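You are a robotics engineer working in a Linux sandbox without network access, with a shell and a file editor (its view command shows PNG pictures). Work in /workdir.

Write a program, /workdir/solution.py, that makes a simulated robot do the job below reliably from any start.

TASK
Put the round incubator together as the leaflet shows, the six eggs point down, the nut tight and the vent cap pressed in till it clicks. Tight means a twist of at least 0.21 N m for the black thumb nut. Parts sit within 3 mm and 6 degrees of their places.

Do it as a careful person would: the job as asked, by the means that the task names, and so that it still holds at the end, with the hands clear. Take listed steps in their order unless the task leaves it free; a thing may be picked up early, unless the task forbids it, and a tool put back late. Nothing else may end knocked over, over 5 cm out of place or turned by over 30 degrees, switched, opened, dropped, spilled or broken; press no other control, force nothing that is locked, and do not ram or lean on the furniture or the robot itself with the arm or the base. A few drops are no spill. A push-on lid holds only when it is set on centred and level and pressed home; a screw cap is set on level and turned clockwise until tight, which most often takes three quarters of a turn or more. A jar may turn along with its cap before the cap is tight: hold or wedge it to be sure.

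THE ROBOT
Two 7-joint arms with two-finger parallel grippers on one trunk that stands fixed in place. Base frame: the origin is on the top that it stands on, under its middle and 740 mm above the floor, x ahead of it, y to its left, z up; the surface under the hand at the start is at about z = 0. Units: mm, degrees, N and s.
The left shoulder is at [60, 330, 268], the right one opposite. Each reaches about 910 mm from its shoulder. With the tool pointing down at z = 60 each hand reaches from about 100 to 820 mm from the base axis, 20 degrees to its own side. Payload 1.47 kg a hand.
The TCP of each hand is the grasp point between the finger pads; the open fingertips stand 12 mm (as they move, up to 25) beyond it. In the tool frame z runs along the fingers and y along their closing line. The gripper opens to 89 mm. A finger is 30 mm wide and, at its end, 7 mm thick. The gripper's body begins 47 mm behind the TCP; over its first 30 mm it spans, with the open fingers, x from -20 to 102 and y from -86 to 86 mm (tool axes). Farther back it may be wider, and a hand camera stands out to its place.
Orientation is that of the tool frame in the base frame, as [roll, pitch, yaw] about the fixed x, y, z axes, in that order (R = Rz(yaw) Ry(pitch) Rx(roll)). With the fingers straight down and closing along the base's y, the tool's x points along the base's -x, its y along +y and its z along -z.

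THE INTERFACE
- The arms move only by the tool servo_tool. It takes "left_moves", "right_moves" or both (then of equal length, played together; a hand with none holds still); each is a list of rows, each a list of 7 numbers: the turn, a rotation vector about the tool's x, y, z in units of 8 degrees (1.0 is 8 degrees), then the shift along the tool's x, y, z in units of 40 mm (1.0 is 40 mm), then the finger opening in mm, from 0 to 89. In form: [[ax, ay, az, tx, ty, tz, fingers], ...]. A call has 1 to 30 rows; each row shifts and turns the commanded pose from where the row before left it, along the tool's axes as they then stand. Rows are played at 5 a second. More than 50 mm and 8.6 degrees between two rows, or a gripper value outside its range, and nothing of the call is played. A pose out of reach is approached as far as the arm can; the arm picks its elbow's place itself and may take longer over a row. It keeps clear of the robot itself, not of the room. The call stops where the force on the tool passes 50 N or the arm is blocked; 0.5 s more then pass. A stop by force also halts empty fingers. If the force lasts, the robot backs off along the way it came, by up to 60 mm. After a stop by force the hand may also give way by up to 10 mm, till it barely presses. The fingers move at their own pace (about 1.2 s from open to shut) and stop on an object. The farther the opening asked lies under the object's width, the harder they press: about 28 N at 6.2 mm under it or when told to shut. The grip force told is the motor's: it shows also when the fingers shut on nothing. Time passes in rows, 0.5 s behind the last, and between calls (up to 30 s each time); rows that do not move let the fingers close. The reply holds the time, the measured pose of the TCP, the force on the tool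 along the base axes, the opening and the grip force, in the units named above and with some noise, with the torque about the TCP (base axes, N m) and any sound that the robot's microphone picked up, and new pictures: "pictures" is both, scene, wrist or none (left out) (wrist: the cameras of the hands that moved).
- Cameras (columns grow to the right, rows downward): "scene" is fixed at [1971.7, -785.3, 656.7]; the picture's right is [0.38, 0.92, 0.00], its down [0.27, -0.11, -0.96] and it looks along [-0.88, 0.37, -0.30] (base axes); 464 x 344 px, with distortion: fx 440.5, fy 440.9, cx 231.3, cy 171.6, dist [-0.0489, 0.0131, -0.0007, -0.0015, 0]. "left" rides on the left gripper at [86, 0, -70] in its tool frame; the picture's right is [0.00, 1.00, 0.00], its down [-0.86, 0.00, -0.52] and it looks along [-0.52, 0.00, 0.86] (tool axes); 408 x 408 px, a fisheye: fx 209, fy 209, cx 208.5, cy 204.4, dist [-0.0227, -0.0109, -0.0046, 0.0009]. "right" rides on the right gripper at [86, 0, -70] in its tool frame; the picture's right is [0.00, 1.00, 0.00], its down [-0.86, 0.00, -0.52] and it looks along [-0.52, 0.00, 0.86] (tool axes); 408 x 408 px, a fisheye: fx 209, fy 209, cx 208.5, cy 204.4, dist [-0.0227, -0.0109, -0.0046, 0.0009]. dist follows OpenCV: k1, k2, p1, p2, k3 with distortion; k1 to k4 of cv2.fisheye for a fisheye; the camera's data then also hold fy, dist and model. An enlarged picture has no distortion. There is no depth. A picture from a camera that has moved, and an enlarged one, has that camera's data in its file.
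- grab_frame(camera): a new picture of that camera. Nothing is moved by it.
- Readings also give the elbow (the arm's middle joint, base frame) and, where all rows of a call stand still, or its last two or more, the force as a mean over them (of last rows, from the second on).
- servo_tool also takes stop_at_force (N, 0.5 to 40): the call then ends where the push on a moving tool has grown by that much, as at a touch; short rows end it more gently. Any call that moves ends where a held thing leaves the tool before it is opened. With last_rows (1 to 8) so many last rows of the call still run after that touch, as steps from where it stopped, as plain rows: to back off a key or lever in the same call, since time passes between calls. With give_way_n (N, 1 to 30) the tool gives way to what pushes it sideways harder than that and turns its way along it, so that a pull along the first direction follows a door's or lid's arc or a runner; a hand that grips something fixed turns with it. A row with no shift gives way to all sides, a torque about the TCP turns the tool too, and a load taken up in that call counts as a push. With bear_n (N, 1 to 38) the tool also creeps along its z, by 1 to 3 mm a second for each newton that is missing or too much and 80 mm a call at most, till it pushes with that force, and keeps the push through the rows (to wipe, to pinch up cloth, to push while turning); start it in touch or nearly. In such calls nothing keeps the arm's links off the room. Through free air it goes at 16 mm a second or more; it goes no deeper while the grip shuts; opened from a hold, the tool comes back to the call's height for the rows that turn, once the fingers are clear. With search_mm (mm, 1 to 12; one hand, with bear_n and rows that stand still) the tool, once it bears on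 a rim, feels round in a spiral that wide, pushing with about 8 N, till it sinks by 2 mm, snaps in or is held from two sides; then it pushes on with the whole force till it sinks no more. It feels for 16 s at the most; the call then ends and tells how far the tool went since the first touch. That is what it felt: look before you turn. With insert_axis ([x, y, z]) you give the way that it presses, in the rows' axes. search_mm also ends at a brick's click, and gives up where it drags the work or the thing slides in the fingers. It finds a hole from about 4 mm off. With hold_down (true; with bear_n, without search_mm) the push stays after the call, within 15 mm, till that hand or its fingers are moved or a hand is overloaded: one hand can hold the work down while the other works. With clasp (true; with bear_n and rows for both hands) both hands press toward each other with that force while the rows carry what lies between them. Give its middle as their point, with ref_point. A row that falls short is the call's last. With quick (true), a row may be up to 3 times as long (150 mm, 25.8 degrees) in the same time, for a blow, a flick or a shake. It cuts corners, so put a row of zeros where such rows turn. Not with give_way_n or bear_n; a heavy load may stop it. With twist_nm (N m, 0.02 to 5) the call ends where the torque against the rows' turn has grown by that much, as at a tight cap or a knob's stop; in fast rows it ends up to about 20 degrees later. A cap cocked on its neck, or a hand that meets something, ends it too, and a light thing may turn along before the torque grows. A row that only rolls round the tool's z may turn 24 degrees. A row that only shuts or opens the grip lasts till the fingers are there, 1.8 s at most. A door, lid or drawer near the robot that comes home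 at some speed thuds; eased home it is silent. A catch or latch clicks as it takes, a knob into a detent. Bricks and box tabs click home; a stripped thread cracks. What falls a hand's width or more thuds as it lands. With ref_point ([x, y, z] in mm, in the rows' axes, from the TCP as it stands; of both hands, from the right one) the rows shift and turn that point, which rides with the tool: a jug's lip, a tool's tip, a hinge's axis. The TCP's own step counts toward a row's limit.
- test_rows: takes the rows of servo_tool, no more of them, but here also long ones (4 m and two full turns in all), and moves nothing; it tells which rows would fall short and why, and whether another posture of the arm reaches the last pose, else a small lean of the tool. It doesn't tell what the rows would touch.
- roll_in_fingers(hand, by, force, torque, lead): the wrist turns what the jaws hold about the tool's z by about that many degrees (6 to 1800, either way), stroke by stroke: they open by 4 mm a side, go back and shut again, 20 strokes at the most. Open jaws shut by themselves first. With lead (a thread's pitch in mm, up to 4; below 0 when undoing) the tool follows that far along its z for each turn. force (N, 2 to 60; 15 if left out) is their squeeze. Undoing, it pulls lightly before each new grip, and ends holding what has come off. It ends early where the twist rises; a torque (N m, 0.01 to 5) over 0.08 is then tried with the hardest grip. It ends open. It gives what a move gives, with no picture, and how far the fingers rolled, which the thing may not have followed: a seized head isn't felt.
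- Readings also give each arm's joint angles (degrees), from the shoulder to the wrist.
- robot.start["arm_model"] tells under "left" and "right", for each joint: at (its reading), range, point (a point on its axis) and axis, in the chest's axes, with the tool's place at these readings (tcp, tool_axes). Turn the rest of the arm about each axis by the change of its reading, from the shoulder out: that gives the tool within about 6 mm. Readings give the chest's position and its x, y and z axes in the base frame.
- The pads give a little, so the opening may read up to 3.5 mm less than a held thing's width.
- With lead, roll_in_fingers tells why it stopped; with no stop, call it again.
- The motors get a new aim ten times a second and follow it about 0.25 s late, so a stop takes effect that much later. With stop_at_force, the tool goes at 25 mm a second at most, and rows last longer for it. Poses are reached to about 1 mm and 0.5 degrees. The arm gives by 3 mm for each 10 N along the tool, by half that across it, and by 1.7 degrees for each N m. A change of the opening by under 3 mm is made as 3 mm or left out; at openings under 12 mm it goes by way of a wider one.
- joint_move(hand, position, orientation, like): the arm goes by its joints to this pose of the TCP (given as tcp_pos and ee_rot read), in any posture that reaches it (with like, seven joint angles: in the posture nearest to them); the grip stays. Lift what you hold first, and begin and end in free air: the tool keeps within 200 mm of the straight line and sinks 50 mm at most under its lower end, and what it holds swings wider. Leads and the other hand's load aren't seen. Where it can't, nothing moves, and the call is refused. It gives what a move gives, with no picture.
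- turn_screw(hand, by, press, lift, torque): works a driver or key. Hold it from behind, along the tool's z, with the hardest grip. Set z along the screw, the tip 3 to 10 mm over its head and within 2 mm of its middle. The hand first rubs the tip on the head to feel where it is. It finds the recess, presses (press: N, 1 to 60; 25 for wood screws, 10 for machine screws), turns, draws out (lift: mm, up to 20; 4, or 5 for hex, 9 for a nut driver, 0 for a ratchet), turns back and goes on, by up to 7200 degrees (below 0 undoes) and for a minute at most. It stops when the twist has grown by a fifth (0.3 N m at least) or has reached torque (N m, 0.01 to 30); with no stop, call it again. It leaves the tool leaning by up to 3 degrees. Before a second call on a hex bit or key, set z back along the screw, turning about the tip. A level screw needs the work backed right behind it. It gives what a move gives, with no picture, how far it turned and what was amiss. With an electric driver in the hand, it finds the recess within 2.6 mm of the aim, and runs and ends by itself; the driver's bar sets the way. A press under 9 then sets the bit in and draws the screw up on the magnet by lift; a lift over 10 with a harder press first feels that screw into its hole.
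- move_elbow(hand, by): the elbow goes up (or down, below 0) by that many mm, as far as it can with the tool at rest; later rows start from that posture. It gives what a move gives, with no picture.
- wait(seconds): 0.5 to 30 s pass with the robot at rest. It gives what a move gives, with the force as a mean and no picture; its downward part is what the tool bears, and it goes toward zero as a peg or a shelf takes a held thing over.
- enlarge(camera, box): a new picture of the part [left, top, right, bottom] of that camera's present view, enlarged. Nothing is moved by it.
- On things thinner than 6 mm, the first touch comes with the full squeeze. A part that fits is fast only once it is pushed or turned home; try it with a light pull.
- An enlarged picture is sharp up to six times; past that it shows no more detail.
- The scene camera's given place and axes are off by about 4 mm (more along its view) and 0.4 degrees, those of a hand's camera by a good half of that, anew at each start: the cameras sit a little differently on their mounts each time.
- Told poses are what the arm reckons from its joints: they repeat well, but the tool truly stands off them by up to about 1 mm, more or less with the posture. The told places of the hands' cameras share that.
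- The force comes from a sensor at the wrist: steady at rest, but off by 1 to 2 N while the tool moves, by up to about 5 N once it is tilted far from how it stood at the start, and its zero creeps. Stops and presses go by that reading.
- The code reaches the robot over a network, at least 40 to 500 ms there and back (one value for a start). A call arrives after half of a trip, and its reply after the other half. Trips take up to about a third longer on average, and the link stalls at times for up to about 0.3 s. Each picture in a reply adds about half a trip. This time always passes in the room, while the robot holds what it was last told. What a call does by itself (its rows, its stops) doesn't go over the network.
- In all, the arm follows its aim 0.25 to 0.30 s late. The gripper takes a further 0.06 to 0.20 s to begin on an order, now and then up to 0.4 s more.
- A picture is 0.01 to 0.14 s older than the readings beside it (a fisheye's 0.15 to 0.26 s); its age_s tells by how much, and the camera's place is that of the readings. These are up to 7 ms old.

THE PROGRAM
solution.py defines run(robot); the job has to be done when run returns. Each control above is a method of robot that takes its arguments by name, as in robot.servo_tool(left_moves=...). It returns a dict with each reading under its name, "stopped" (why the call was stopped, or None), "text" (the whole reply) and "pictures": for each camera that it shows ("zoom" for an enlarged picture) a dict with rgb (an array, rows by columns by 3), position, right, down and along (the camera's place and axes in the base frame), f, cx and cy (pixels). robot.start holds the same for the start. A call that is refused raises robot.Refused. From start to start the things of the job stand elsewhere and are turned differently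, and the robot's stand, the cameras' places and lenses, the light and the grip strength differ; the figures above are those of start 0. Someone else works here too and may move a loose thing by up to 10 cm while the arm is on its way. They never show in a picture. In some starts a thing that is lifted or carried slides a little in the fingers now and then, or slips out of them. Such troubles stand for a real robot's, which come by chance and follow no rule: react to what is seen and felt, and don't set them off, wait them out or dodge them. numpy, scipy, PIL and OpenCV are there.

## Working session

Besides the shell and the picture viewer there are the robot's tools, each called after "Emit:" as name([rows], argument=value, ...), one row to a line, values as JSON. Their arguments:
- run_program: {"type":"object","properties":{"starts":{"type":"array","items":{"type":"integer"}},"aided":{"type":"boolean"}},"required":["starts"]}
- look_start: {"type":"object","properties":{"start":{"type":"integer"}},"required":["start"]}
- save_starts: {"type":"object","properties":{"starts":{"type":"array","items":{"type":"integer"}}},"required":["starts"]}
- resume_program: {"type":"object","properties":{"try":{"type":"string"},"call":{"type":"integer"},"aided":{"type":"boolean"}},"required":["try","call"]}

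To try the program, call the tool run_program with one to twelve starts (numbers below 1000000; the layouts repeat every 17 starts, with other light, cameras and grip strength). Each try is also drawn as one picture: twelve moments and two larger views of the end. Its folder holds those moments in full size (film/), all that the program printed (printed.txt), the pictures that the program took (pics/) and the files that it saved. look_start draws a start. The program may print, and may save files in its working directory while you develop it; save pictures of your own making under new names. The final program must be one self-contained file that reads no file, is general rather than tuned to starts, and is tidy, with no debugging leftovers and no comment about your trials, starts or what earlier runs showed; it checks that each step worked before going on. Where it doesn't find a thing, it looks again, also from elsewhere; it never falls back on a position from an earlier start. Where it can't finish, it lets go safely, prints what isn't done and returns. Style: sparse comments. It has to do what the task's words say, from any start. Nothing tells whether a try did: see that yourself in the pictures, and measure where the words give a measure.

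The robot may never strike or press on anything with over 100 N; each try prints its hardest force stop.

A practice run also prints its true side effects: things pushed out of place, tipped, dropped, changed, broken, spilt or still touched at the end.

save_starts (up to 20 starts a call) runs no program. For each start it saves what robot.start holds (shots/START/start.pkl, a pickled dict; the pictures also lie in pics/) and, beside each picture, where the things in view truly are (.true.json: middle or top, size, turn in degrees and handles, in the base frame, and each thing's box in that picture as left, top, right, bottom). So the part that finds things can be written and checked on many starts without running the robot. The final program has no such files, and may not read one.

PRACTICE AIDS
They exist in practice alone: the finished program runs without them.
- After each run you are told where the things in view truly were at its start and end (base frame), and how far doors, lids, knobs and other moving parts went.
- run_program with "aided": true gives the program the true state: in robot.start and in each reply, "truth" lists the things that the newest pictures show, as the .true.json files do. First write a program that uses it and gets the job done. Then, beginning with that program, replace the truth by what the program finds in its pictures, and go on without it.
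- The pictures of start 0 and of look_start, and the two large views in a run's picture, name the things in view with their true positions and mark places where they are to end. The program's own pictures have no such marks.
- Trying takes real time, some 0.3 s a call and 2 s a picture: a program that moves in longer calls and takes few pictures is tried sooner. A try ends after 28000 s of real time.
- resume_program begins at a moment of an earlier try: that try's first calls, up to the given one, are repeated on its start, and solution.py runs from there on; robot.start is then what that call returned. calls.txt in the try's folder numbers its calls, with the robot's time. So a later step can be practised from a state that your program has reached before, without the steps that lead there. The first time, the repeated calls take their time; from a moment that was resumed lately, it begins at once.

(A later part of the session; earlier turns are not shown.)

```bash
cd /workdir; cat src/70_planning.py src/80_bench.py
```

```text
# ---------------------------------------------------------------- planning

HIGH = 400          # at this height the hands are clear of everything on the table
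BACK_OFF = 75       # from here a hand looks at what it is about to grip
CELL = 15           # the spacing of the places through which ways are sought


@dataclass
class Plan:
    """How one hand takes a thing to a goal."""
    thing: Thing
    hand: str
    grasp: np.ndarray       # the tool in the thing's frame
    entry: tuple            # the pose that the hand comes down from, and the arm's posture there
    path: list
    goal: np.ndarray        # the thing's pose at the end
    final: bool


def grips(thing):
    """Tool poses that grip a thing across its axis."""
    kind, frame, leans = thing.kind, thing.pose, (0, 12, 24, 36, 45, 53, 60, -12, -24, -36, -42)
    if thing.stance == "upside down":
        frame = frame @ shift(*2 * kind.middle) @ turn(x=180)
    stances, headings = [pose(frame[:3, :3])], range(30, 360, 60) if kind.turns else range(0, 360, 15)
    if thing.stance == "lying":
        stances = [turn(*spin * frame[:3, 2]) for spin in (0, -15, 15, -30, 30)]
        headings, leans = bearing(frame[:, 2]) + np.array([0, 180]), range(-42, 61, 6)
    tools = []
    for axes, heading, lean in product(stances, headings, leans):
        sine, cosine = np.sin(np.radians(lean)), np.cos(np.radians(lean))
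        pad = np.array([-8 * sine, 0, fingertip(kind.width) - 6 - 4 * abs(sine)])
        height = np.interp(abs(lean), (0, 55), kind.tips) + (6 + 4 * abs(sine)) * cosine + (15 - 8 * abs(sine)) * abs(sine)
        if thing.stance == "lying" and thing.name != "egg":
            height = kind.outline[-1][1] - 4.5
        tools.append(shift(*apply(frame, (0, 0, height))) @ axes @ pointing_down(heading, lean) @ shift(*-pad))
    return np.array(tools)


def lean_of(tools):
    return np.degrees(np.arccos(np.clip(-tools[..., 2, 2], -1, 1)))


def strain(arm, tools):
    """How awkward tool poses are for an arm."""
    wrists = apply(tools, [(0, 0, -247)])[:, 0] - arm.shoulder
    stretch = norm(wrists)
    roll = np.abs(wrapped(bearing(wrists.T) - bearing(-tools[:, :3, 1].T) + 90))
    awkward = (np.maximum(stretch - 640, 0) / 3 + np.maximum(275 - stretch, 0) / 3 + stretch / 100 + roll / 40
               + np.maximum(roll - 130, 0) / 3)
    return np.where((stretch > 728) | (stretch < 248) | (roll > 162), np.inf, awkward)


def crowding(obstacles, opening, tools, way_out):
    """How tight it is around open fingers at the tool poses and on their way out."""
    balls = gripper_balls(opening)
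    tight = np.where(obstacles.tool_room(balls, tools) < 0.5, np.inf, 0.0)
    if np.isfinite(tight).any():
        free = np.isfinite(tight)
        room = np.min([obstacles.tool_room(balls, way_out(tools[free], d)) for d in (9, 25, 50, BACK_OFF)], 0)
        tight[free] = np.where(room < 1.5, np.inf, 90 / np.clip(room, 1, 9) - 10)
    return tight


def passable(arm, obstacles, joints, path):
    """The arm's posture at the end of a path along which its links stay clear, or None."""
    postures = arm.follow(joints, path)
    return postures[-1] if postures and obstacles.arm_room(arm, postures) > 6 else None


def way_up(arm, obstacles, joints, start, opening):
    """A straight way from start to a pose high over the table: that pose and the posture there, or None."""
    inward = np.r_[arm.shoulder[:2] - start[:2, 3], 0] / norm(arm.shoulder[:2] - start[:2, 3])
    aside, balls = np.cross(inward, (0, 0, 1)), gripper_balls(opening)
    least = min(8, obstacles.tool_room(balls, start) - 1)
    for pull, swerve in sorted(product((0, 70, 140, 220, -80), (0, -90, 90, -180, 180)), key=norm):
        top = shift(*(pull * inward + swerve * aside + (0, 0, HIGH - start[2, 3]))) @ start
        path = spaced([start, top], 30)
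        if strain(arm, top[None])[0] < 35 and obstacles.tool_room(balls, path).min() > least:
            posture = passable(arm, obstacles, joints, path)
            if posture is not None:
                return top, posture
    return None


def poses_between(arm, start, end):
    """The tool at table height at start, at end and at places around them, turned more like the nearer one."""
    ends = np.array([start[:3, 3], end[:3, 3]]) * (1, 1, 0)
    places = plane(ends.min(0) - 225, ends.max(0) + 225, CELL, 0).reshape(-1, 3)
    places = places[norm(places[:, None] - ends).sum(1) < norm(ends[1] - ends[0]) + 400]
    distances = norm(places[:, None] - ends) + 0.01
    places, shares = np.vstack([ends, places]), np.r_[0, 1, distances[:, 0] / distances.sum(1)]
    rolls = [wrapped(heading_of(tool) - bearing(tool[:3, 3] - arm.shoulder)) for tool in (start, end)]
    leans = Slerp((0, 1), Rotation.from_matrix([(turn(z=-heading_of(tool)) @ tool)[:3, :3] for tool in (start, end)]))
    headings = bearing((places - arm.shoulder).T) + np.interp(shares, (0, 1), rolls)
    tools = np.tile(np.eye(4), (len(places), 1, 1))
    tools[:, :3, :3] = (Rotation.from_rotvec(np.outer(headings, (0, 0, 1)), degrees=True) * leans(shares)).as_matrix()
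    tools[:, :3, 3] = places
    return tools


def clear_heights(obstacles, balls, tools, margin):
    """How far each tool pose has to be lifted to be clear of the table, and how much more for the things on it."""
    spheres = placed(balls, tools)
    least = margin + 0.1 - (spheres[..., 2] - spheres[..., 3]).min(1)
    more = 256.0 * (obstacles.tool_room(balls, upward(tools, least)) < margin)
    blocked = np.flatnonzero(more)
    for step in (128, 64, 32, 16, 8, 4, 2) if len(blocked) else ():
        more[blocked] -= step * (obstacles.tool_room(balls, upward(tools, least + more - step)[blocked]) > margin)
    return least - 0.35 * margin, more


def cheapest_route(places, tolls):
    """The indices of neighbouring places that lead from the first to the second, or None."""
    a, b = KDTree(places[:, :2]).query_pairs(1.5 * CELL, output_type="ndarray").T
    steps = places[a] - places[b]
    costs = (norm(steps[:, :2]) + 0.1) * (tolls[a] + tolls[b]) + np.abs(steps[:, 2])
    _, onward = dijkstra(coo_matrix((costs, (a, b)), (len(places),) * 2), False, 1, return_predecessors=True)
    route = [0]
    while route[-1] >= 0 and route[-1] != 1:
        route.append(onward[route[-1]])
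    return route if route[-1] == 1 else None


def way_across(arm, obstacles, joints, start, end, hand_balls, load_balls, hover):
    """A path that carries something to a pose over end, around things rather than over them; or None."""
    balls, tools = np.vstack([hand_balls, load_balls]), poses_between(arm, start, end)
    least, more = clear_heights(obstacles, balls, tools, 13)
    heights = least + more
    heights[1] = max(heights[1], end[2, 3] + hover)
    awkward = np.where(more < 256, 1 + strain(arm, upward(tools, heights)) / 30, np.inf)
    for caution in (0.07, 0.003):
        route = cheapest_route(upward(tools, heights)[:, :3, 3], awkward + caution * more)
        if not route:
            break
        path = list(upward(tools[route], maximum_filter1d(heights[route], 3)))
        if (obstacles.tool_room(balls, spaced(path, 15)).min() > 4
                and obstacles.tool_room(hand_balls, spaced([start, path[0]], 15) + spaced([end, path[-1]], 15)).min() > 1
                and passable(arm, obstacles, joints, spaced([start, *path[:-1:2], path[-1], end], 45, 15)) is not None):
            return path
    return None


def skimming(obstacles, balls, waypoints):
    """A path over the waypoints that is no higher than it has to be between the first and the last."""
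    tools = np.array([waypoints[0], *spaced([upward(tool, waypoints[0][2, 3] - tool[2, 3]) for tool in waypoints], 10)])
    heights = np.maximum(np.add(*clear_heights(obstacles, balls, tools, 7)), 0)
    heights[-1] = max(heights[-1], waypoints[-1][2, 3] - waypoints[0][2, 3])
    along = np.r_[0, np.cumsum(norm(np.diff(tools[:, :2, 3], axis=0)))]
    return upward(tools, (heights - 1.3 * np.abs(along - along[:, None])).max(1))


def way_over_rim(arm, obstacles, joints, base, egg, start, end):
    """The path into the base on which an egg is least likely to fall far, or None.

    It is best taken in between two cups: from the top of a cup it would tumble out over the rim.
    """
    held = inverse(start) @ egg.pose
    balls = np.vstack([gripper_balls(egg.kind.width), carried_balls(egg, inverse(held), 0)])
    over = pose(end[:3, :3], -end[:3, :3] @ apply(held, egg.kind.middle))
    gates = [[shift(*place) @ over for place in apply(base, polar((135, 85), angle))] for angle in range(0, 360, 60)]
    ways = []
    for gate in [*gates, []]:
        path = skimming(obstacles, balls, [start, *gate, end])
        x, y, z = apply(inverse(base) @ path @ held, [egg.kind.middle])[:, 0].T
        fall = z - egg.kind.middle[2] - np.where(np.hypot(x, y) < (97 if gate else 83), 40, 0)
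        ways.append((ramp(fall, 40, 55).sum() + len(path) / 15, list(path)))
    for _, path in sorted(ways, key=lambda way: way[0]):
        if passable(arm, obstacles, joints, path[::2]) is not None:
            return path
    return None


def way_in(arm, obstacles, tool, opening):
    """How the arm gets down to a grip: its posture there and its entry; or None."""
    for swivel in (0, -25, 25, -50, 50):
        joints = arm.posture(tool, swivel)
        hover = backward(tool, BACK_OFF)
        posture = None if joints is None else passable(arm, obstacles, joints, [tool, *spaced([tool, hover], 40)])
        entry = None if posture is None else way_up(arm, obstacles, posture, hover, opening)
        if entry:
            return joints, entry
    return None


def handy_goals(arm, obstacles, thing, tool, goals, extras):
    """The few best goals for a thing that is held with the tool at this pose."""
    ends = goals @ inverse(thing.pose) @ tool
    costs = extras + strain(arm, ends) + np.abs(wrapped(bearing(ends[:, :3, 1].T) - bearing(tool[:, 1]))) / 60
    costs[(lean_of(ends) > 70) | (np.abs(ends[:, 2, 1] - tool[2, 1]) > 0.2 + abs(tool[2, 1]))] = np.inf
    order = [i for i in np.argsort(costs)[:160] if np.isfinite(costs[i])]
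    costs = costs[order] + crowding(obstacles, thing.kind.release, ends[order], upward) if order else []
    return [goals[order[i]] for i in np.argsort(costs)[:4] if np.isfinite(costs[i])]


def way_to(arm, obstacles, thing, tool, joints, goals):
    """The path to the first of the goals to which a held thing can be carried, and that goal; or None."""
    grasp = inverse(thing.pose) @ tool
    for goal in goals:
        there = arm.solve(goal @ grasp, joints, steps=40)
        if there is None or obstacles.arm_room(arm, [there]) < 6:
            continue
        path = way_across(arm, obstacles, joints, tool, goal @ grasp, gripper_balls(thing.kind.width),
                          carried_balls(thing, grasp, thing.kind.sag), thing.kind.lead + 20)
        if path:
            return path, goal
    return None


def plan_move(bench, thing, goals, extras, most_lean, final):
    """The handiest way to take a thing to one of the goals, each of which has an extra cost; or None."""
    kind, tools, choices = thing.kind, grips(thing), []
    upright = lean_of(inverse(thing.pose) @ tools)
    for hand, arm in bench.rig.arms.items():
        costs = strain(arm, tools) + lean_of(tools) / 3 + (tools[:, 2, 0] < -0.1) * lean_of(tools) / 6
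        costs += min(strain(arm, goals @ pointing_down(0)[None] @ shift(z=-30)))
        costs += max(0, 340 - norm(thing.middle[:2] - arm.shoulder[:2] * (1, -1))) / 6 + max(
            0, 160 - thing.middle[0]) / 6 * (thing.middle[1] * arm.shoulder[1] < 0)
        costs[upright > most_lean] = np.inf
        for bad_hand, bad in thing.refused:
            likeness = norm((tools - bad)[:, :3, :3].reshape(-1, 9))
            costs += np.where(likeness < 0.1, np.inf, np.interp(likeness, (0.2, 1), (40, 6))) if bad_hand == hand else 0
        usable = np.flatnonzero(np.isfinite(costs))
        if len(usable):
            costs[usable] += crowding(bench.obstacles(hand), kind.opening, tools[usable], backward) + final * upright[usable] / 3
        choices += [(costs[i], hand, i) for i in usable if np.isfinite(costs[i])]

    for _, hand, index in sorted(choices)[:70]:
        arm, obstacles, tool = bench.rig.arms[hand], bench.obstacles(hand, thing), tools[index]
        handy = handy_goals(arm, obstacles, thing, tool, goals, extras)
        approach = handy and way_in(arm, obstacles, tool, kind.opening)
        way = approach and way_to(arm, obstacles, thing, tool, approach[0], handy)
        if way:
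            return Plan(thing, hand, inverse(thing.pose) @ tool, approach[1], *way, final)
    return None


def stand_grips(stand):
    """Tool poses that grip the top edge of the leaflet's board."""
    edge = stand.pose @ shift(0, *STAND[1]) @ turn(x=bearing(STAND[1] - STAND[0]) - 90)
    return np.array([edge @ shift(x) @ pointing_down(heading, lean)
                     for x, heading, lean in product(range(-120, 121, 15), (0, 180), range(0, 46, 9))])


def plan_stand_move(bench, goals):
    """The handiest way to lift the leaflet's stand to one of the first goals, held near its middle; or None."""
    stand, tools, choices = bench.stand, stand_grips(bench.stand), []
    grasps = inverse(stand.pose) @ tools
    for (hand, arm), (rank, goal) in product(bench.rig.arms.items(), enumerate(goals[:25])):
        costs = (np.maximum(strain(arm, upward(tools, 15)), strain(arm, upward(goal @ grasps, 15))) / 4
                 + np.abs(grasps[:, 0, 3]) / 5 + rank / 3)
        choices += [(costs[i], hand, i, rank) for i in np.flatnonzero(np.isfinite(costs))]
    for _, hand, index, rank in sorted(choices)[:300]:
        arm, obstacles, tool, end = bench.rig.arms[hand], bench.obstacles(hand), tools[index], goals[rank] @ grasps[index]
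        path = upward(np.array([tool, goals[rank] @ inverse(levelled(stand.pose)) @ tool, end]), 18)
        approach = obstacles.tool_room(gripper_balls(STAND_OPENING), tool) > 2 and way_in(arm, obstacles, tool, STAND_OPENING)
        if approach and arm.follow(approach[0], spaced([tool, *path, end], 20)):
            return Plan(stand, hand, grasps[index], approach[1], list(path), goals[rank], False)
    return None


# ---------------------------------------------------------------- what is known of the table

def outlook(arm, inward, radius, lean):
    """A pose high over the table, at a bearing towards the other arm and a distance from the shoulder."""
    heading = -inward * np.sign(arm.shoulder[1])
    return shift(*(polar(radius, heading, HIGH) + arm.shoulder * (1, 1, 0))) @ pointing_down(heading, lean)


PARKED = (-10, 310, 0)
BERTH = 55          # how far the robot keeps its arms from each other
ASKEW = 3.5         # a part that seems to lean more than this may be out of tolerance
AIMS = ("mount", "stand up", "tip over", "set down")


class Bench:
    """The things on the table, and the plans for moving them."""

    def __init__(self, rig):
        self.rig = rig
        self.things, self.stand, self.table = [], None, None
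        self.mistakes = []          # things as they were thought to lie where they were then not found

    def named(self, name):
        return [thing for thing in self.things if thing.name == name]

    def mounted(self, *names):
        return [thing for name in names for thing in self.named(name) if thing.seat is not None]

    @property
    def base(self):
        return self.named("base")[0]

    def obstacles(self, hand, without=None):
        """What a hand has to avoid while the other one is parked."""
        other = self.rig.arms[HANDS[hand == "left"]]
        parked = outlook(other, *PARKED)
        body = np.vstack([other.link_balls(other.posture(parked)), placed(gripper_balls(89), parked)[-5:]])
        fixed = np.vstack([MAST, other.column + (0, 0, 0, 25, 0, 0, 0), balls_as_solids(body + (0, 0, 0, BERTH))])
        things = [thing for thing in self.things if thing is not without]
        return Obstacles(things, self.stand and self.stand.pose, fixed, self.rig.arms[hand].column)

    def blockers(self, thing, without=None):
        """The opaque solids around a thing."""
        solids = np.vstack([MAST[:8]] + [solids_of(other)[-1 if other.name == "dome" else 0:]
                                         for other in self.things if other not in (thing, without)])
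        return solids[norm(solids[:, :2] - thing.pose[:2, 3]) < solids[:, 3] + thing.kind.radius + 80]

    def free_seats(self, thing):
        others = [shift(*other.middle) for other in self.named(thing.name) if other is not thing]
        return [seat for seat in SEATS[thing.name] if all(gap(self.base.pose @ seat, other) > 35 for other in others)]

    def free_places(self, thing):
        """Places on the bare table from where a hand can take the thing to the base, each with a cost."""
        radius = thing.kind.extent
        places = self.table.grid[::4, ::4][self.table.inside[::4, ::4] > max(radius + 35, 90)]
        handy = np.zeros(len(places), bool)
        for arm in self.rig.arms.values():
            if norm((self.base.pose[:3, 3] - arm.shoulder)[:2]) < 600:
                handy |= np.abs(norm((places - arm.shoulder)[:, :2]) - 450) < 190
        places = places[handy & (places[:, 0] > 180)]
        obstacles = self.obstacles("left", thing)
        room = obstacles.room(np.c_[places + (0, 0, 20), np.full(len(places), radius)], table=False)
        costs = (norm(places - thing.pose[:3, 3]) + norm(places - self.base.pose[:3, 3]) / 2) / 25 + 700 / np.clip(room, 1, 70)
        costs -= (thing.stance != "upright") * np.minimum(room, 130) / 8
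        chosen = []
        for i in np.argsort(costs):
            if room[i] > 14 and len(chosen) < 14 and all(norm(places[i] - place) > 50 for _, place in chosen):
                chosen.append((costs[i], places[i]))
        return chosen

    def goals(self, thing, aim):
        """The poses in which a thing is mounted, stood up, tipped over or set down turned by a quarter, and their costs."""
        if aim == "mount":
            angles = range(0, 360, 360 // (thing.kind.turns or 24))
            goals = [(self.base.pose @ seat @ turn(z=angle), gap(self.base.pose @ seat, thing.pose) / 60)
                     for seat in self.free_seats(thing) for angle in angles]
        else:
            ways = {"stand up": [np.eye(4)],
                    "tip over": [turn(y=90) @ turn(z=spin) for spin in range(0, 360, 15)] * (thing.stance == "upside down"),
                    "set down": [thing.pose] * (thing.stance != "upright")}[aim]
            stances = [(turn(z=angle) @ thing.kind.resting(way), (aim == "set down") * abs(wrapped(angle - 90)) / 20)
                       for way in ways for angle in range(0, 360, 15)]
            goals = [(shift(*place) @ stance, cost + extra) for cost, place in self.free_places(thing)
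                     for stance, extra in stances]
        return [np.array(column) for column in zip(*goals)]

    def plan(self, things):
        """A plan that mounts one of the things, or else sets it down so that it is easier to take; or None."""
        stages = ("mount", 25), ("stand up", 61), ("mount", 61), ("tip over", 145), ("set down", 180)
        for (aim, lean), thing in product(stages, sorted(things, key=lambda thing: gap(thing.pose, self.base.pose))):
            goals = self.goals(thing, aim)
            plan = goals and plan_move(self, thing, *goals, lean, aim == "mount")
            if plan:
                return plan
        return None

    def plan_onward(self, hand, thing, aims):
        """A plan for what the hand already holds."""
        arm, obstacles, tool = self.rig.arms[hand], self.obstacles(hand, thing), self.rig.tool(hand)
        for aim in aims:
            goals = self.goals(thing, aim)
            handy = goals and handy_goals(arm, obstacles, thing, tool, *goals)
            way = handy and way_to(arm, obstacles, thing, tool, self.rig.joints(hand), handy)
            if way:
                return Plan(thing, hand, inverse(thing.pose) @ tool, (), *way, aim == "mount")
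        raise Trouble(f"no way onward with the {thing.name} was found")

    def stand_places(self, home=None):
        """Clear places for the leaflet's stand, the best first: close to home, or else well aside."""
        start, aside = self.stand.pose, home is None
        faces = stand_points(30)[0]
        foot = apply(start, faces[faces[:, 2] < 3])
        hollows = foot[foot[:, 2] > 22] * (1, 1, 0)       # a part may be hidden here
        solids = np.vstack([solids_of(thing) for thing in self.things] + [MAST[:1]]
                           + [arm.column for arm in self.rig.arms.values()])

        def room(stand):
            return stand_distances(stand, solids[:, :3] * (1, 1, 0)) - solids[:, 3]

        home, places = levelled(start if aside else home), []
        for goal in around(home, 240, 20, range(-45, 46, 15)) if aside else around(home, 30, 10):
            depth, free = self.table.depth(apply(goal, faces)).min(), room(goal).min()
            if free > 12 and (depth > -35 or not aside) and all(
                    (room(between(start, goal, share)) > np.minimum(room(start) - 25, 0)).all() for share in (0.25, 0.5, 0.75)):
                comfort = 3 * min(free, 90) + 2 * min(depth, 0) + np.minimum(stand_distances(goal, hollows), 90).sum() / 4
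                places.append((gap(goal, home) + norm(rotation_vector(inverse(home) @ goal)) - aside * comfort, goal))
        return [goal for _, goal in sorted(places, key=lambda place: place[0])]

    def on_base(self, thing):
        return norm(thing.middle[:2] - self.base.pose[:2, 3]) < 92 + thing.kind.extent

    def examine(self, thing, pictures):
        """Finds out how a loose thing rests, and where exactly; gives the share of its edges that are met."""
        if self.on_base(thing):
            return fit(thing, pictures, tumbling(thing, 1.5, 3), (4, 3, 2, 1.5, 1, 0.7))
        wells = [apply(holder.pose, (*well, 0)) for holder in self.named("holder") for well in WELLS]
        if thing.name == "egg" and any(norm(well[:2] - thing.middle[:2]) < 16 for well in wells):
            return match_in_well(thing, pictures)
        return match_on_table(thing, pictures)

    def book(self, thing):
        """Notes a thing as mounted if it sits in one of its seats."""
        for seat in self.free_seats(thing):
            if norm(apply(self.base.pose @ seat, thing.kind.middle) - thing.middle) < 4 and tilt_of(thing.pose) < ASKEW:
                thing.seat, thing.pose = seat, self.base.pose @ seat

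    def follow(self, reference):
        """Moves the base and all that is mounted on it along with one of these parts."""
        base = reference.pose @ inverse(reference.seat)
        for thing in self.mounted(*KINDS):
            thing.pose = upward(base, -base[2, 3]) @ thing.seat

    def sightings(self, name, views, others, count, rotation=np.eye(3), **region):
        """The likeliest things of a kind that the views show beside the others."""
        found = []
        for score, place in spots(name, views, self.table, others, count=count + 7, **region):
            if score > 0.35:
                thing = Thing(name, pose(rotation, place))
                score += match(thing, views, turned=True)
                score -= 0.15 * sum(old.name == name and gap(old.pose, thing.pose) < 12 for old in self.mistakes)
                found.append((score, thing))
        return [thing for score, thing in sorted(found, key=lambda pair: -pair[0])[:count] if score > 0.95]

    def take_stock(self, pictures):
        """Finds the stand and all that is not mounted yet in views of the whole table."""
        self.table = Table(pictures)
        self.stand = find_stand(pictures, self.table, self.stand)
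        views = [picture.without(self.stand) for picture in pictures]
        self.things = [thing for thing in self.things if thing.seat is not None]
        for name, count in COUNTS.items():
            if missing := count - len(self.named(name)):
                self.things += self.sightings(name, views, self.things, missing)
            if name == "dome":
                self.things += filter(None, [find_holder(views, self.table, self.things)])

    def refine(self, pictures):
        """Measures everything in the same views again, now that the cameras are known better."""
        if self.stand:
            fit_stand(self.stand, pictures)
        views = [picture.without(self.stand) for picture in pictures]
        for thing in self.things:
            if thing.name == "egg":
                self.examine(thing, views)
            elif thing.name not in ("base", "holder"):
                match(thing, views)

    def find_base(self, pictures):
        """Looks for the base around its last place, by its uppermost large part; gives whether it was found."""
        top = self.mounted("base", "carousel", "dome")[-1]
        views = [picture.without(self.stand) for picture in pictures]
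        for seen in self.sightings(top.name, views, [], 1, top.pose[:3, :3], centre=top.pose[:3, 3], reach=190):
            top.pose = seen.pose
            self.follow(top)
            return True
        return False

    def find_on_table(self, thing, picture):
        """Looks for a thing around its last place; gives whether it was found."""
        views, others = [picture.without(self.stand)], [other for other in self.things if other is not thing]
        for seen in self.sightings(thing.name, views, others, 1, centre=thing.middle * (1, 1, 0), reach=190):
            if not self.on_base(seen) and self.examine(seen, views) > 0.45:
                thing.pose, thing.refused = seen.pose, thing.refused * int(gap(thing.pose, seen.pose) < 5)
                return True
        return False

    def find_on_base(self, thing, pictures):
        """Looks for a thing that may have fallen onto the base; gives whether it was found."""
        wide = [picture for picture in pictures if picture.wide]
        others = [other for other in self.things
                  if other is not thing and (other.name == thing.name or not self.on_base(other))]
        score, place = max((spots(thing.name, wide, self.table, others, (*self.base.pose[:2, 3], level), 150, 1)[0]
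                            for level in range(0, 140, 6)), key=lambda spot: spot[0])
        seen = Thing(thing.name, shift(*place))
        for picture in pictures:
            picture.blockers = self.blockers(seen, thing)
        starts = [seen.pose] + [start for seat in self.free_seats(thing) if gap(start := self.base.pose @ seat, seen.pose) < 12]
        if score < 0.35 or best_of(seen, starts, lambda trial: match_any_way(trial, pictures)) < 0.45:
            return False
        thing.pose = seen.pose
        self.book(thing)
        return True
```

```bash
cd /workdir; sed -n 1,290p src/90_job.py
```

```text
# ---------------------------------------------------------------- the job

OUTLOOKS = ((20, 310, 0), (62, 295, 0), (50, 400, 0), (35, 520, 15), (26, 640, 35), PARKED)
SEATED = 4.5        # a part that stops higher than this over its seat is not in
PECKS = [*polar(0.8, range(0, 360, 60)), *polar(1.6, range(0, 360, 30))]
NUT_HOME = 76       # the nut's height when it is run down
NUT_LEAD = 1.0
TIGHT = 0.29        # N m, with a margin for the noise in the readings


class Job:
    def __init__(self, robot):
        self.rig = Rig(robot)
        self.bench = Bench(self.rig)
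        self.parked = set()
        self.load = None            # the working hand and the thing that it holds
        self.held = None            # that thing's pose in the tool frame
        self.missed = {}            # things that were not found in their places, and by which hand
        self.side_views = {}        # of things that have fallen over and were not touched since
        self.base_seen = False      # whether the base was looked for since the last part went on
        self.searches = 0           # how often since then no part was found that could be taken
        self.stand_home = None      # where the leaflet's stand belongs, once it has been lifted aside

    # Getting about with empty hands

    def rise(self, hand):
        rig, tool, obstacles = self.rig, self.rig.tool(hand), self.bench.obstacles(hand)
        if tool[2, 3] < 100:
            rig.go(hand, max((upward(tool, 60), backward(tool, 60)),
                             key=lambda end: obstacles.tool_room(gripper_balls(rig.opening[hand]), end)), within=12)
        for enough in (HIGH - 15, HIGH - 60, HIGH - 160):
            tool = rig.tool(hand)
            if tool[2, 3] > enough:
                return
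            way = self.bench.things and way_up(rig.arms[hand], obstacles, rig.joints(hand), tool, rig.opening[hand])
            with suppress(Trouble):
                return rig.go(hand, way[0] if way else upward(tool, HIGH - tool[2, 3]), within=12)
            rig.call("move_elbow", hand=hand, by=120)
        raise Trouble(f"the {hand} hand does not get up")

    def park(self, hand):
        if hand not in self.parked:
            self.rise(hand)
            target = outlook(self.rig.arms[hand], *PARKED)
            self.rig.swing(hand, target, self.rig.arms[hand].posture(target))
            self.parked.add(hand)

    def arrive(self, hand, entry, joints):
        self.park(HANDS[hand == "left"])
        self.rise(hand)
        self.parked.discard(hand)
        self.rig.swing(hand, entry, joints)

    def approach(self, hand, hover, entry, opening, onward=()):
        """Goes to a pose over the table, straight if it is near and else by the entry, provided that it can go onward."""
        rig, arm, obstacles = self.rig, self.rig.arms[hand], self.bench.obstacles(hand)
        path, planned = spaced([rig.tool(hand), hover], 12), arm.follow(entry[1], spaced([entry[0], hover], 30))
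        near = hand not in self.parked and len(path) <= 16 and obstacles.tool_room(gripper_balls(opening), path).min() > 8
        posture = passable(arm, obstacles, rig.joints(hand), path) if near and planned else None
        if posture is None or np.abs(posture - planned[-1]).max() > 30:
            self.arrive(hand, *entry)
        if not rig.can_follow(hand, [hover, *onward]):
            raise Trouble(f"the {hand} arm cannot go the planned way")
        rig.opening[hand] = opening
        rig.go(hand, hover)
        postures = arm.follow(rig.joints(hand), spaced([hover, *onward[:1]], 25))
        if postures and obstacles.arm_room(arm, postures) < 0:
            raise Trouble(f"the {hand} arm would not stay clear on its way down")

    def make_room(self):
        for hand in HANDS:
            self.rise(hand)
        for hand in ("right", "left", "right"):
            with suppress(Trouble):
                self.park(hand)
        if len(self.parked) < 2:
            raise Trouble("the arms could not be parked")

    # Looking

    def survey(self):
        pictures = []
        for hand, view in product(HANDS, OUTLOOKS):
            target = outlook(self.rig.arms[hand], *view)
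            self.arrive(hand, target, self.rig.arms[hand].posture(target))
            self.rig.grip(hand, 89)
            pictures.append(self.rig.frame(hand))
        return pictures

    def look_around(self, hand, thing):
        """Whole and enlarged views of a thing, from as many as three sides."""
        rig, arm, obstacles = self.rig, self.rig.arms[hand], self.bench.obstacles(hand)
        ahead, pictures = bearing(thing.pose[:3, 3] - arm.shoulder), []
        for side in (-105, 0, 105):
            for lean, height in product((0, 12, 24, 36), (140, 180, 230)):
                hover = (shift(*thing.middle) @ turn(*polar(lean, ahead - 90)) @ pointing_down(ahead + side)
                         @ shift(-20, 0, -height))
                handy = obstacles.tool_room(gripper_balls(89), hover) > 15 and strain(arm, hover[None])[0] < 25
                approach = handy and way_in(arm, obstacles, backward(hover, -BACK_OFF), 89)
                if approach:
                    with suppress(Trouble):
                        self.approach(hand, hover, approach[1], 89)
                        pictures += [rig.frame(hand), rig.zoom(hand, thing.middle, min(thing.kind.radius + 30, 85))]
                    break
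        for picture in pictures:
            picture.blockers = self.bench.blockers(thing)
        return pictures

    def calibrate(self, hand):
        """Finds how the camera sits on the hand, from views of the base or else of the carousel."""
        for thing in self.bench.named("base") + self.bench.named("carousel"):
            pictures, eye, loose = self.look_around(hand, thing), self.rig.eyes[hand], freedoms(4, 4, yaw=3)
            if len(pictures) < 4:
                continue
            eye.mount, rough, results = np.zeros(6), copy(thing), []
            fit(rough, pictures, loose, (10, 7, 5), thing.kind.colour)
            for depth in (0, -5, 5):
                eye.mount, trial = depth * np.array([-0.52, 0, 0.86, 0, 0, 0]), copy(rough)
                met = fit(trial, pictures, loose, (6, 5, 4, 3, 2.5, 2, 1.5, 1, 0.7, 0.7), calibrate=True)
                results.append((met, trial.pose, eye.mount))
            met, thing.pose, eye.mount = max(results, key=lambda result: result[0])
            if met < 0.55:
                eye.mount = np.zeros(6)
                raise Trouble(f"the {thing.name} is not where it was seen")
            return

    def get_bearings(self):
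        self.make_room()
        pictures = self.survey()
        self.bench.take_stock(pictures)
        if not self.bench.named("base"):
            raise Trouble("the base was not found")
        for hand in HANDS[::-1]:
            self.calibrate(hand)
        self.bench.base.seat = np.eye(4)
        self.bench.follow(self.bench.base)
        self.bench.refine(pictures)
        return True

    def close_up(self, hand, thing, centre=None):
        """An enlarged view of a thing, or of its part around a centre."""
        radius = thing.kind.radius + 26
        picture = self.rig.zoom(hand, *((thing.middle, radius) if centre is None else (centre, min(radius, 80))))
        picture.blockers = self.bench.blockers(thing)
        return picture

    def locate(self, hand, thing, pictures):
        """Finds out from close views how and where exactly a loose thing lies."""
        trial = copy(thing)
        if self.bench.examine(trial, pictures) < 0.5:
            self.bench.mistakes.append(copy(thing))
            raise Missing(hand, thing)
        thing.pose = trial.pose

    def measure(self, hand, thing, centre=None, lean=0):
        """The exact pose of a thing that should be within a few millimetres of its place, at its known height."""
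        picture, yaw = self.close_up(hand, thing, centre), bool(thing.kind.turns)
        freedom = freedoms(2, 2, 0.8, lean, lean, yaw, pivot=thing.middle - thing.pose[:3, 3])
        trials = [copy(thing), copy(thing)]
        search(trials[1], [picture], 8, 1, (-6, -3, 0, 3, 6) if thing.name == "carousel" else (0,))
        met, trial = max(((fit(trial, [picture], freedom), trial) for trial in trials), key=lambda pair: pair[0])
        if met < 0.5:
            raise Missing(hand, thing)
        return upward(trial.pose, thing.middle[2] - trial.middle[2])

    def find_again(self, hand, thing):
        """Looks for a thing that is not where it was: around the hand, on the base, and all over the table."""
        rig, bench = self.rig, self.bench
        rig.call("wait", seconds=2)
        self.rise(hand)
        rig.grip(hand, 89)
        if thing.seat is not None:
            if not (bench.find_base([rig.frame(hand)]) or bench.find_base(self.survey())):
                raise Trouble("the base was not found again")
            if not bench.mounted("carousel") and (pictures := self.look_around(hand, bench.base)):
                match(bench.base, pictures, turned=True)
                bench.follow(bench.base)
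            self.base_seen = True
            return
        searches = [lambda: bench.find_on_table(thing, rig.frame(hand)), lambda: self.search_base(thing, hand)]
        if not any(found() for found in searches[::-1 if bench.on_base(thing) else 1]):
            bench.take_stock(self.survey())

    def search_base(self, thing, hand):
        for looker in (hand, HANDS[hand == "left"]):
            pictures = self.look_around(looker, self.bench.base)
            if len(pictures) >= 4:
                return self.bench.find_on_base(thing, pictures)
        return False

    def check_guide(self, hand, thing, goal):
        """Measures anew where the base stands, by the part that takes the thing."""
        centre = goal[:3, 3] + polar(thing.kind.radius, heading_of(self.rig.tool(hand)), 10)
        (guide,) = self.bench.mounted(GUIDES[thing.name])
        with suppress(Missing):
            guide.pose = self.measure(hand, guide, centre)
            return self.bench.follow(guide)
        if not self.base_seen:
            self.bench.find_base([self.rig.frame(hand)])
            raise Missing(hand, self.bench.base)

    def check_hold(self):
        """Measures how the thing sits between the fingers."""
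        hand, thing = self.load
        tool = self.rig.tool(hand)
        thing.pose = tool @ self.held
        picture = self.close_up(hand, thing)
        yaw, pivot = 2 * bool(thing.kind.turns), thing.middle - thing.pose[:3, 3]
        best = copy(thing)
        met = fit(best, [picture], freedoms(1, 1, 0.6, 0, 0.5, yaw, tool, pivot))
        best.pose = upward(best.pose, thing.middle[2] - best.middle[2])
        for colour in (thing.kind.colour, None) * (met < 0.75):
            slid = copy(thing)
            search(slid, [picture], 15, 1.5, range(-16, 17, 8), tool @ turn(x=90), colour)
            slid_met = fit(slid, [picture], freedoms(3, 1, 3, 0, 6, yaw, tool, pivot), (3, 2.5, 2, 1.5, 1, 0.7, 0.7))
            if slid_met > max(met + min(0.06 + norm(slid.middle - best.middle) / 40, 0.3), 0.55):
                best, met = slid, slid_met
        if met < 0.35:
            raise Trouble(f"the {thing.name} does not sit in the fingers as it should")
        thing.pose, self.held = best.pose, inverse(tool) @ best.pose

    # Handling

    def take(self, plan):
        """Grips the plan's thing; gives False where it does not lie as the plan assumed."""
        rig, thing, hand, kind = self.rig, plan.thing, plan.hand, plan.thing.kind
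        grip = thing.pose @ plan.grasp
        thing.refused.append((hand, grip))
        self.approach(hand, backward(grip, BACK_OFF), plan.entry, kind.opening, [grip, *plan.path, plan.goal @ plan.grasp])
        views = [view for view in self.side_views.pop(thing, []) if view.eye is rig.eyes[hand]] + [self.close_up(hand, thing)]
        self.locate(hand, thing, views)
        doubtful = tilt_of(thing.pose) > ASKEW and len(views) == 1
        if doubtful:
            views += self.look_around(hand, thing)[1::2]
            self.locate(hand, thing, views)
            self.bench.book(thing)
        if doubtful or differ(grip, thing.pose @ plan.grasp, 5, 8):
            thing.refused.pop()
            self.side_views[thing] = views[:4] * (doubtful or len(views) > 1)
            return False
        grip = thing.pose @ plan.grasp
        rig.go(hand, backward(grip, BACK_OFF - 25))
        rig.move(hand, grip, stride=5, stop_at_force=5)
        thing.pose = self.measure(hand, thing)
        if differ(rig.tool(hand), thing.pose @ plan.grasp, 3.5, 10):
            raise Trouble(f"the fingers did not get around the {thing.name}")
        self.load, self.held = (hand, thing), inverse(rig.tool(hand)) @ thing.pose
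        self.held[1, 3] -= apply(self.held, kind.middle)[1]
        if abs(rig.grip(hand, kind.width - kind.squeeze) - kind.width + 0.5) > 3 or not rig.gripping(hand):
            self.let_go()
            raise Trouble(f"the fingers did not close on the {thing.name}")
        return True

    def height_over(self, goal):
        """How far the held thing is above its goal."""
        hand, thing = self.load
        if not self.rig.gripping(hand):
            raise Trouble(f"the {thing.name} slipped out")
        thing.pose = self.rig.tool(hand) @ self.held
        return thing.pose[2, 3] - goal[2, 3]

    def lower(self, goal, lead):
        """Sets the held thing down at the goal; where it meets the rim of its guide, it tries places close around."""
        (hand, thing), rig = self.load, self.rig
        target, gently = goal @ inverse(self.held), {"stop_at_force": 3 if thing.name == "egg" else 4.5}
        rig.go(hand, upward(target, rig.tool(hand)[2, 3] - target[2, 3]), within=1.5)
        if not rig.move(hand, upward(target, lead + 4), stride=5, **gently)["stopped"]:
            rig.go(hand, upward(target, lead + 4), within=0.5)
            rig.move(hand, upward(target, -4), stride=3, **gently)
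        for aside in PECKS:
            height = self.height_over(goal)
            if thing.name == "egg" or not SEATED < height < lead + 3:
                break
            aim = shift(*aside) @ target
            rig.move(hand, upward(rig.tool(hand), 3), upward(aim, height + 3), upward(aim, -4), stride=2.2, **gently)

    def let_go(self):
        hand, thing = self.load
        self.rig.grip(hand, thing.kind.release)
        self.load = None

    def come_to_rim(self, path):
        """Carries an egg along the low part of its path into the base; gives the safest way on from there."""
        (hand, egg), rig = self.load, self.rig
        low = np.flatnonzero(apply(np.array(path) @ self.held, [egg.kind.middle])[:, 0, 2] < 70)
        if len(low):
            rig.go(hand, *path[:low[-1] + 1], stride=30)
            self.check_hold()
```

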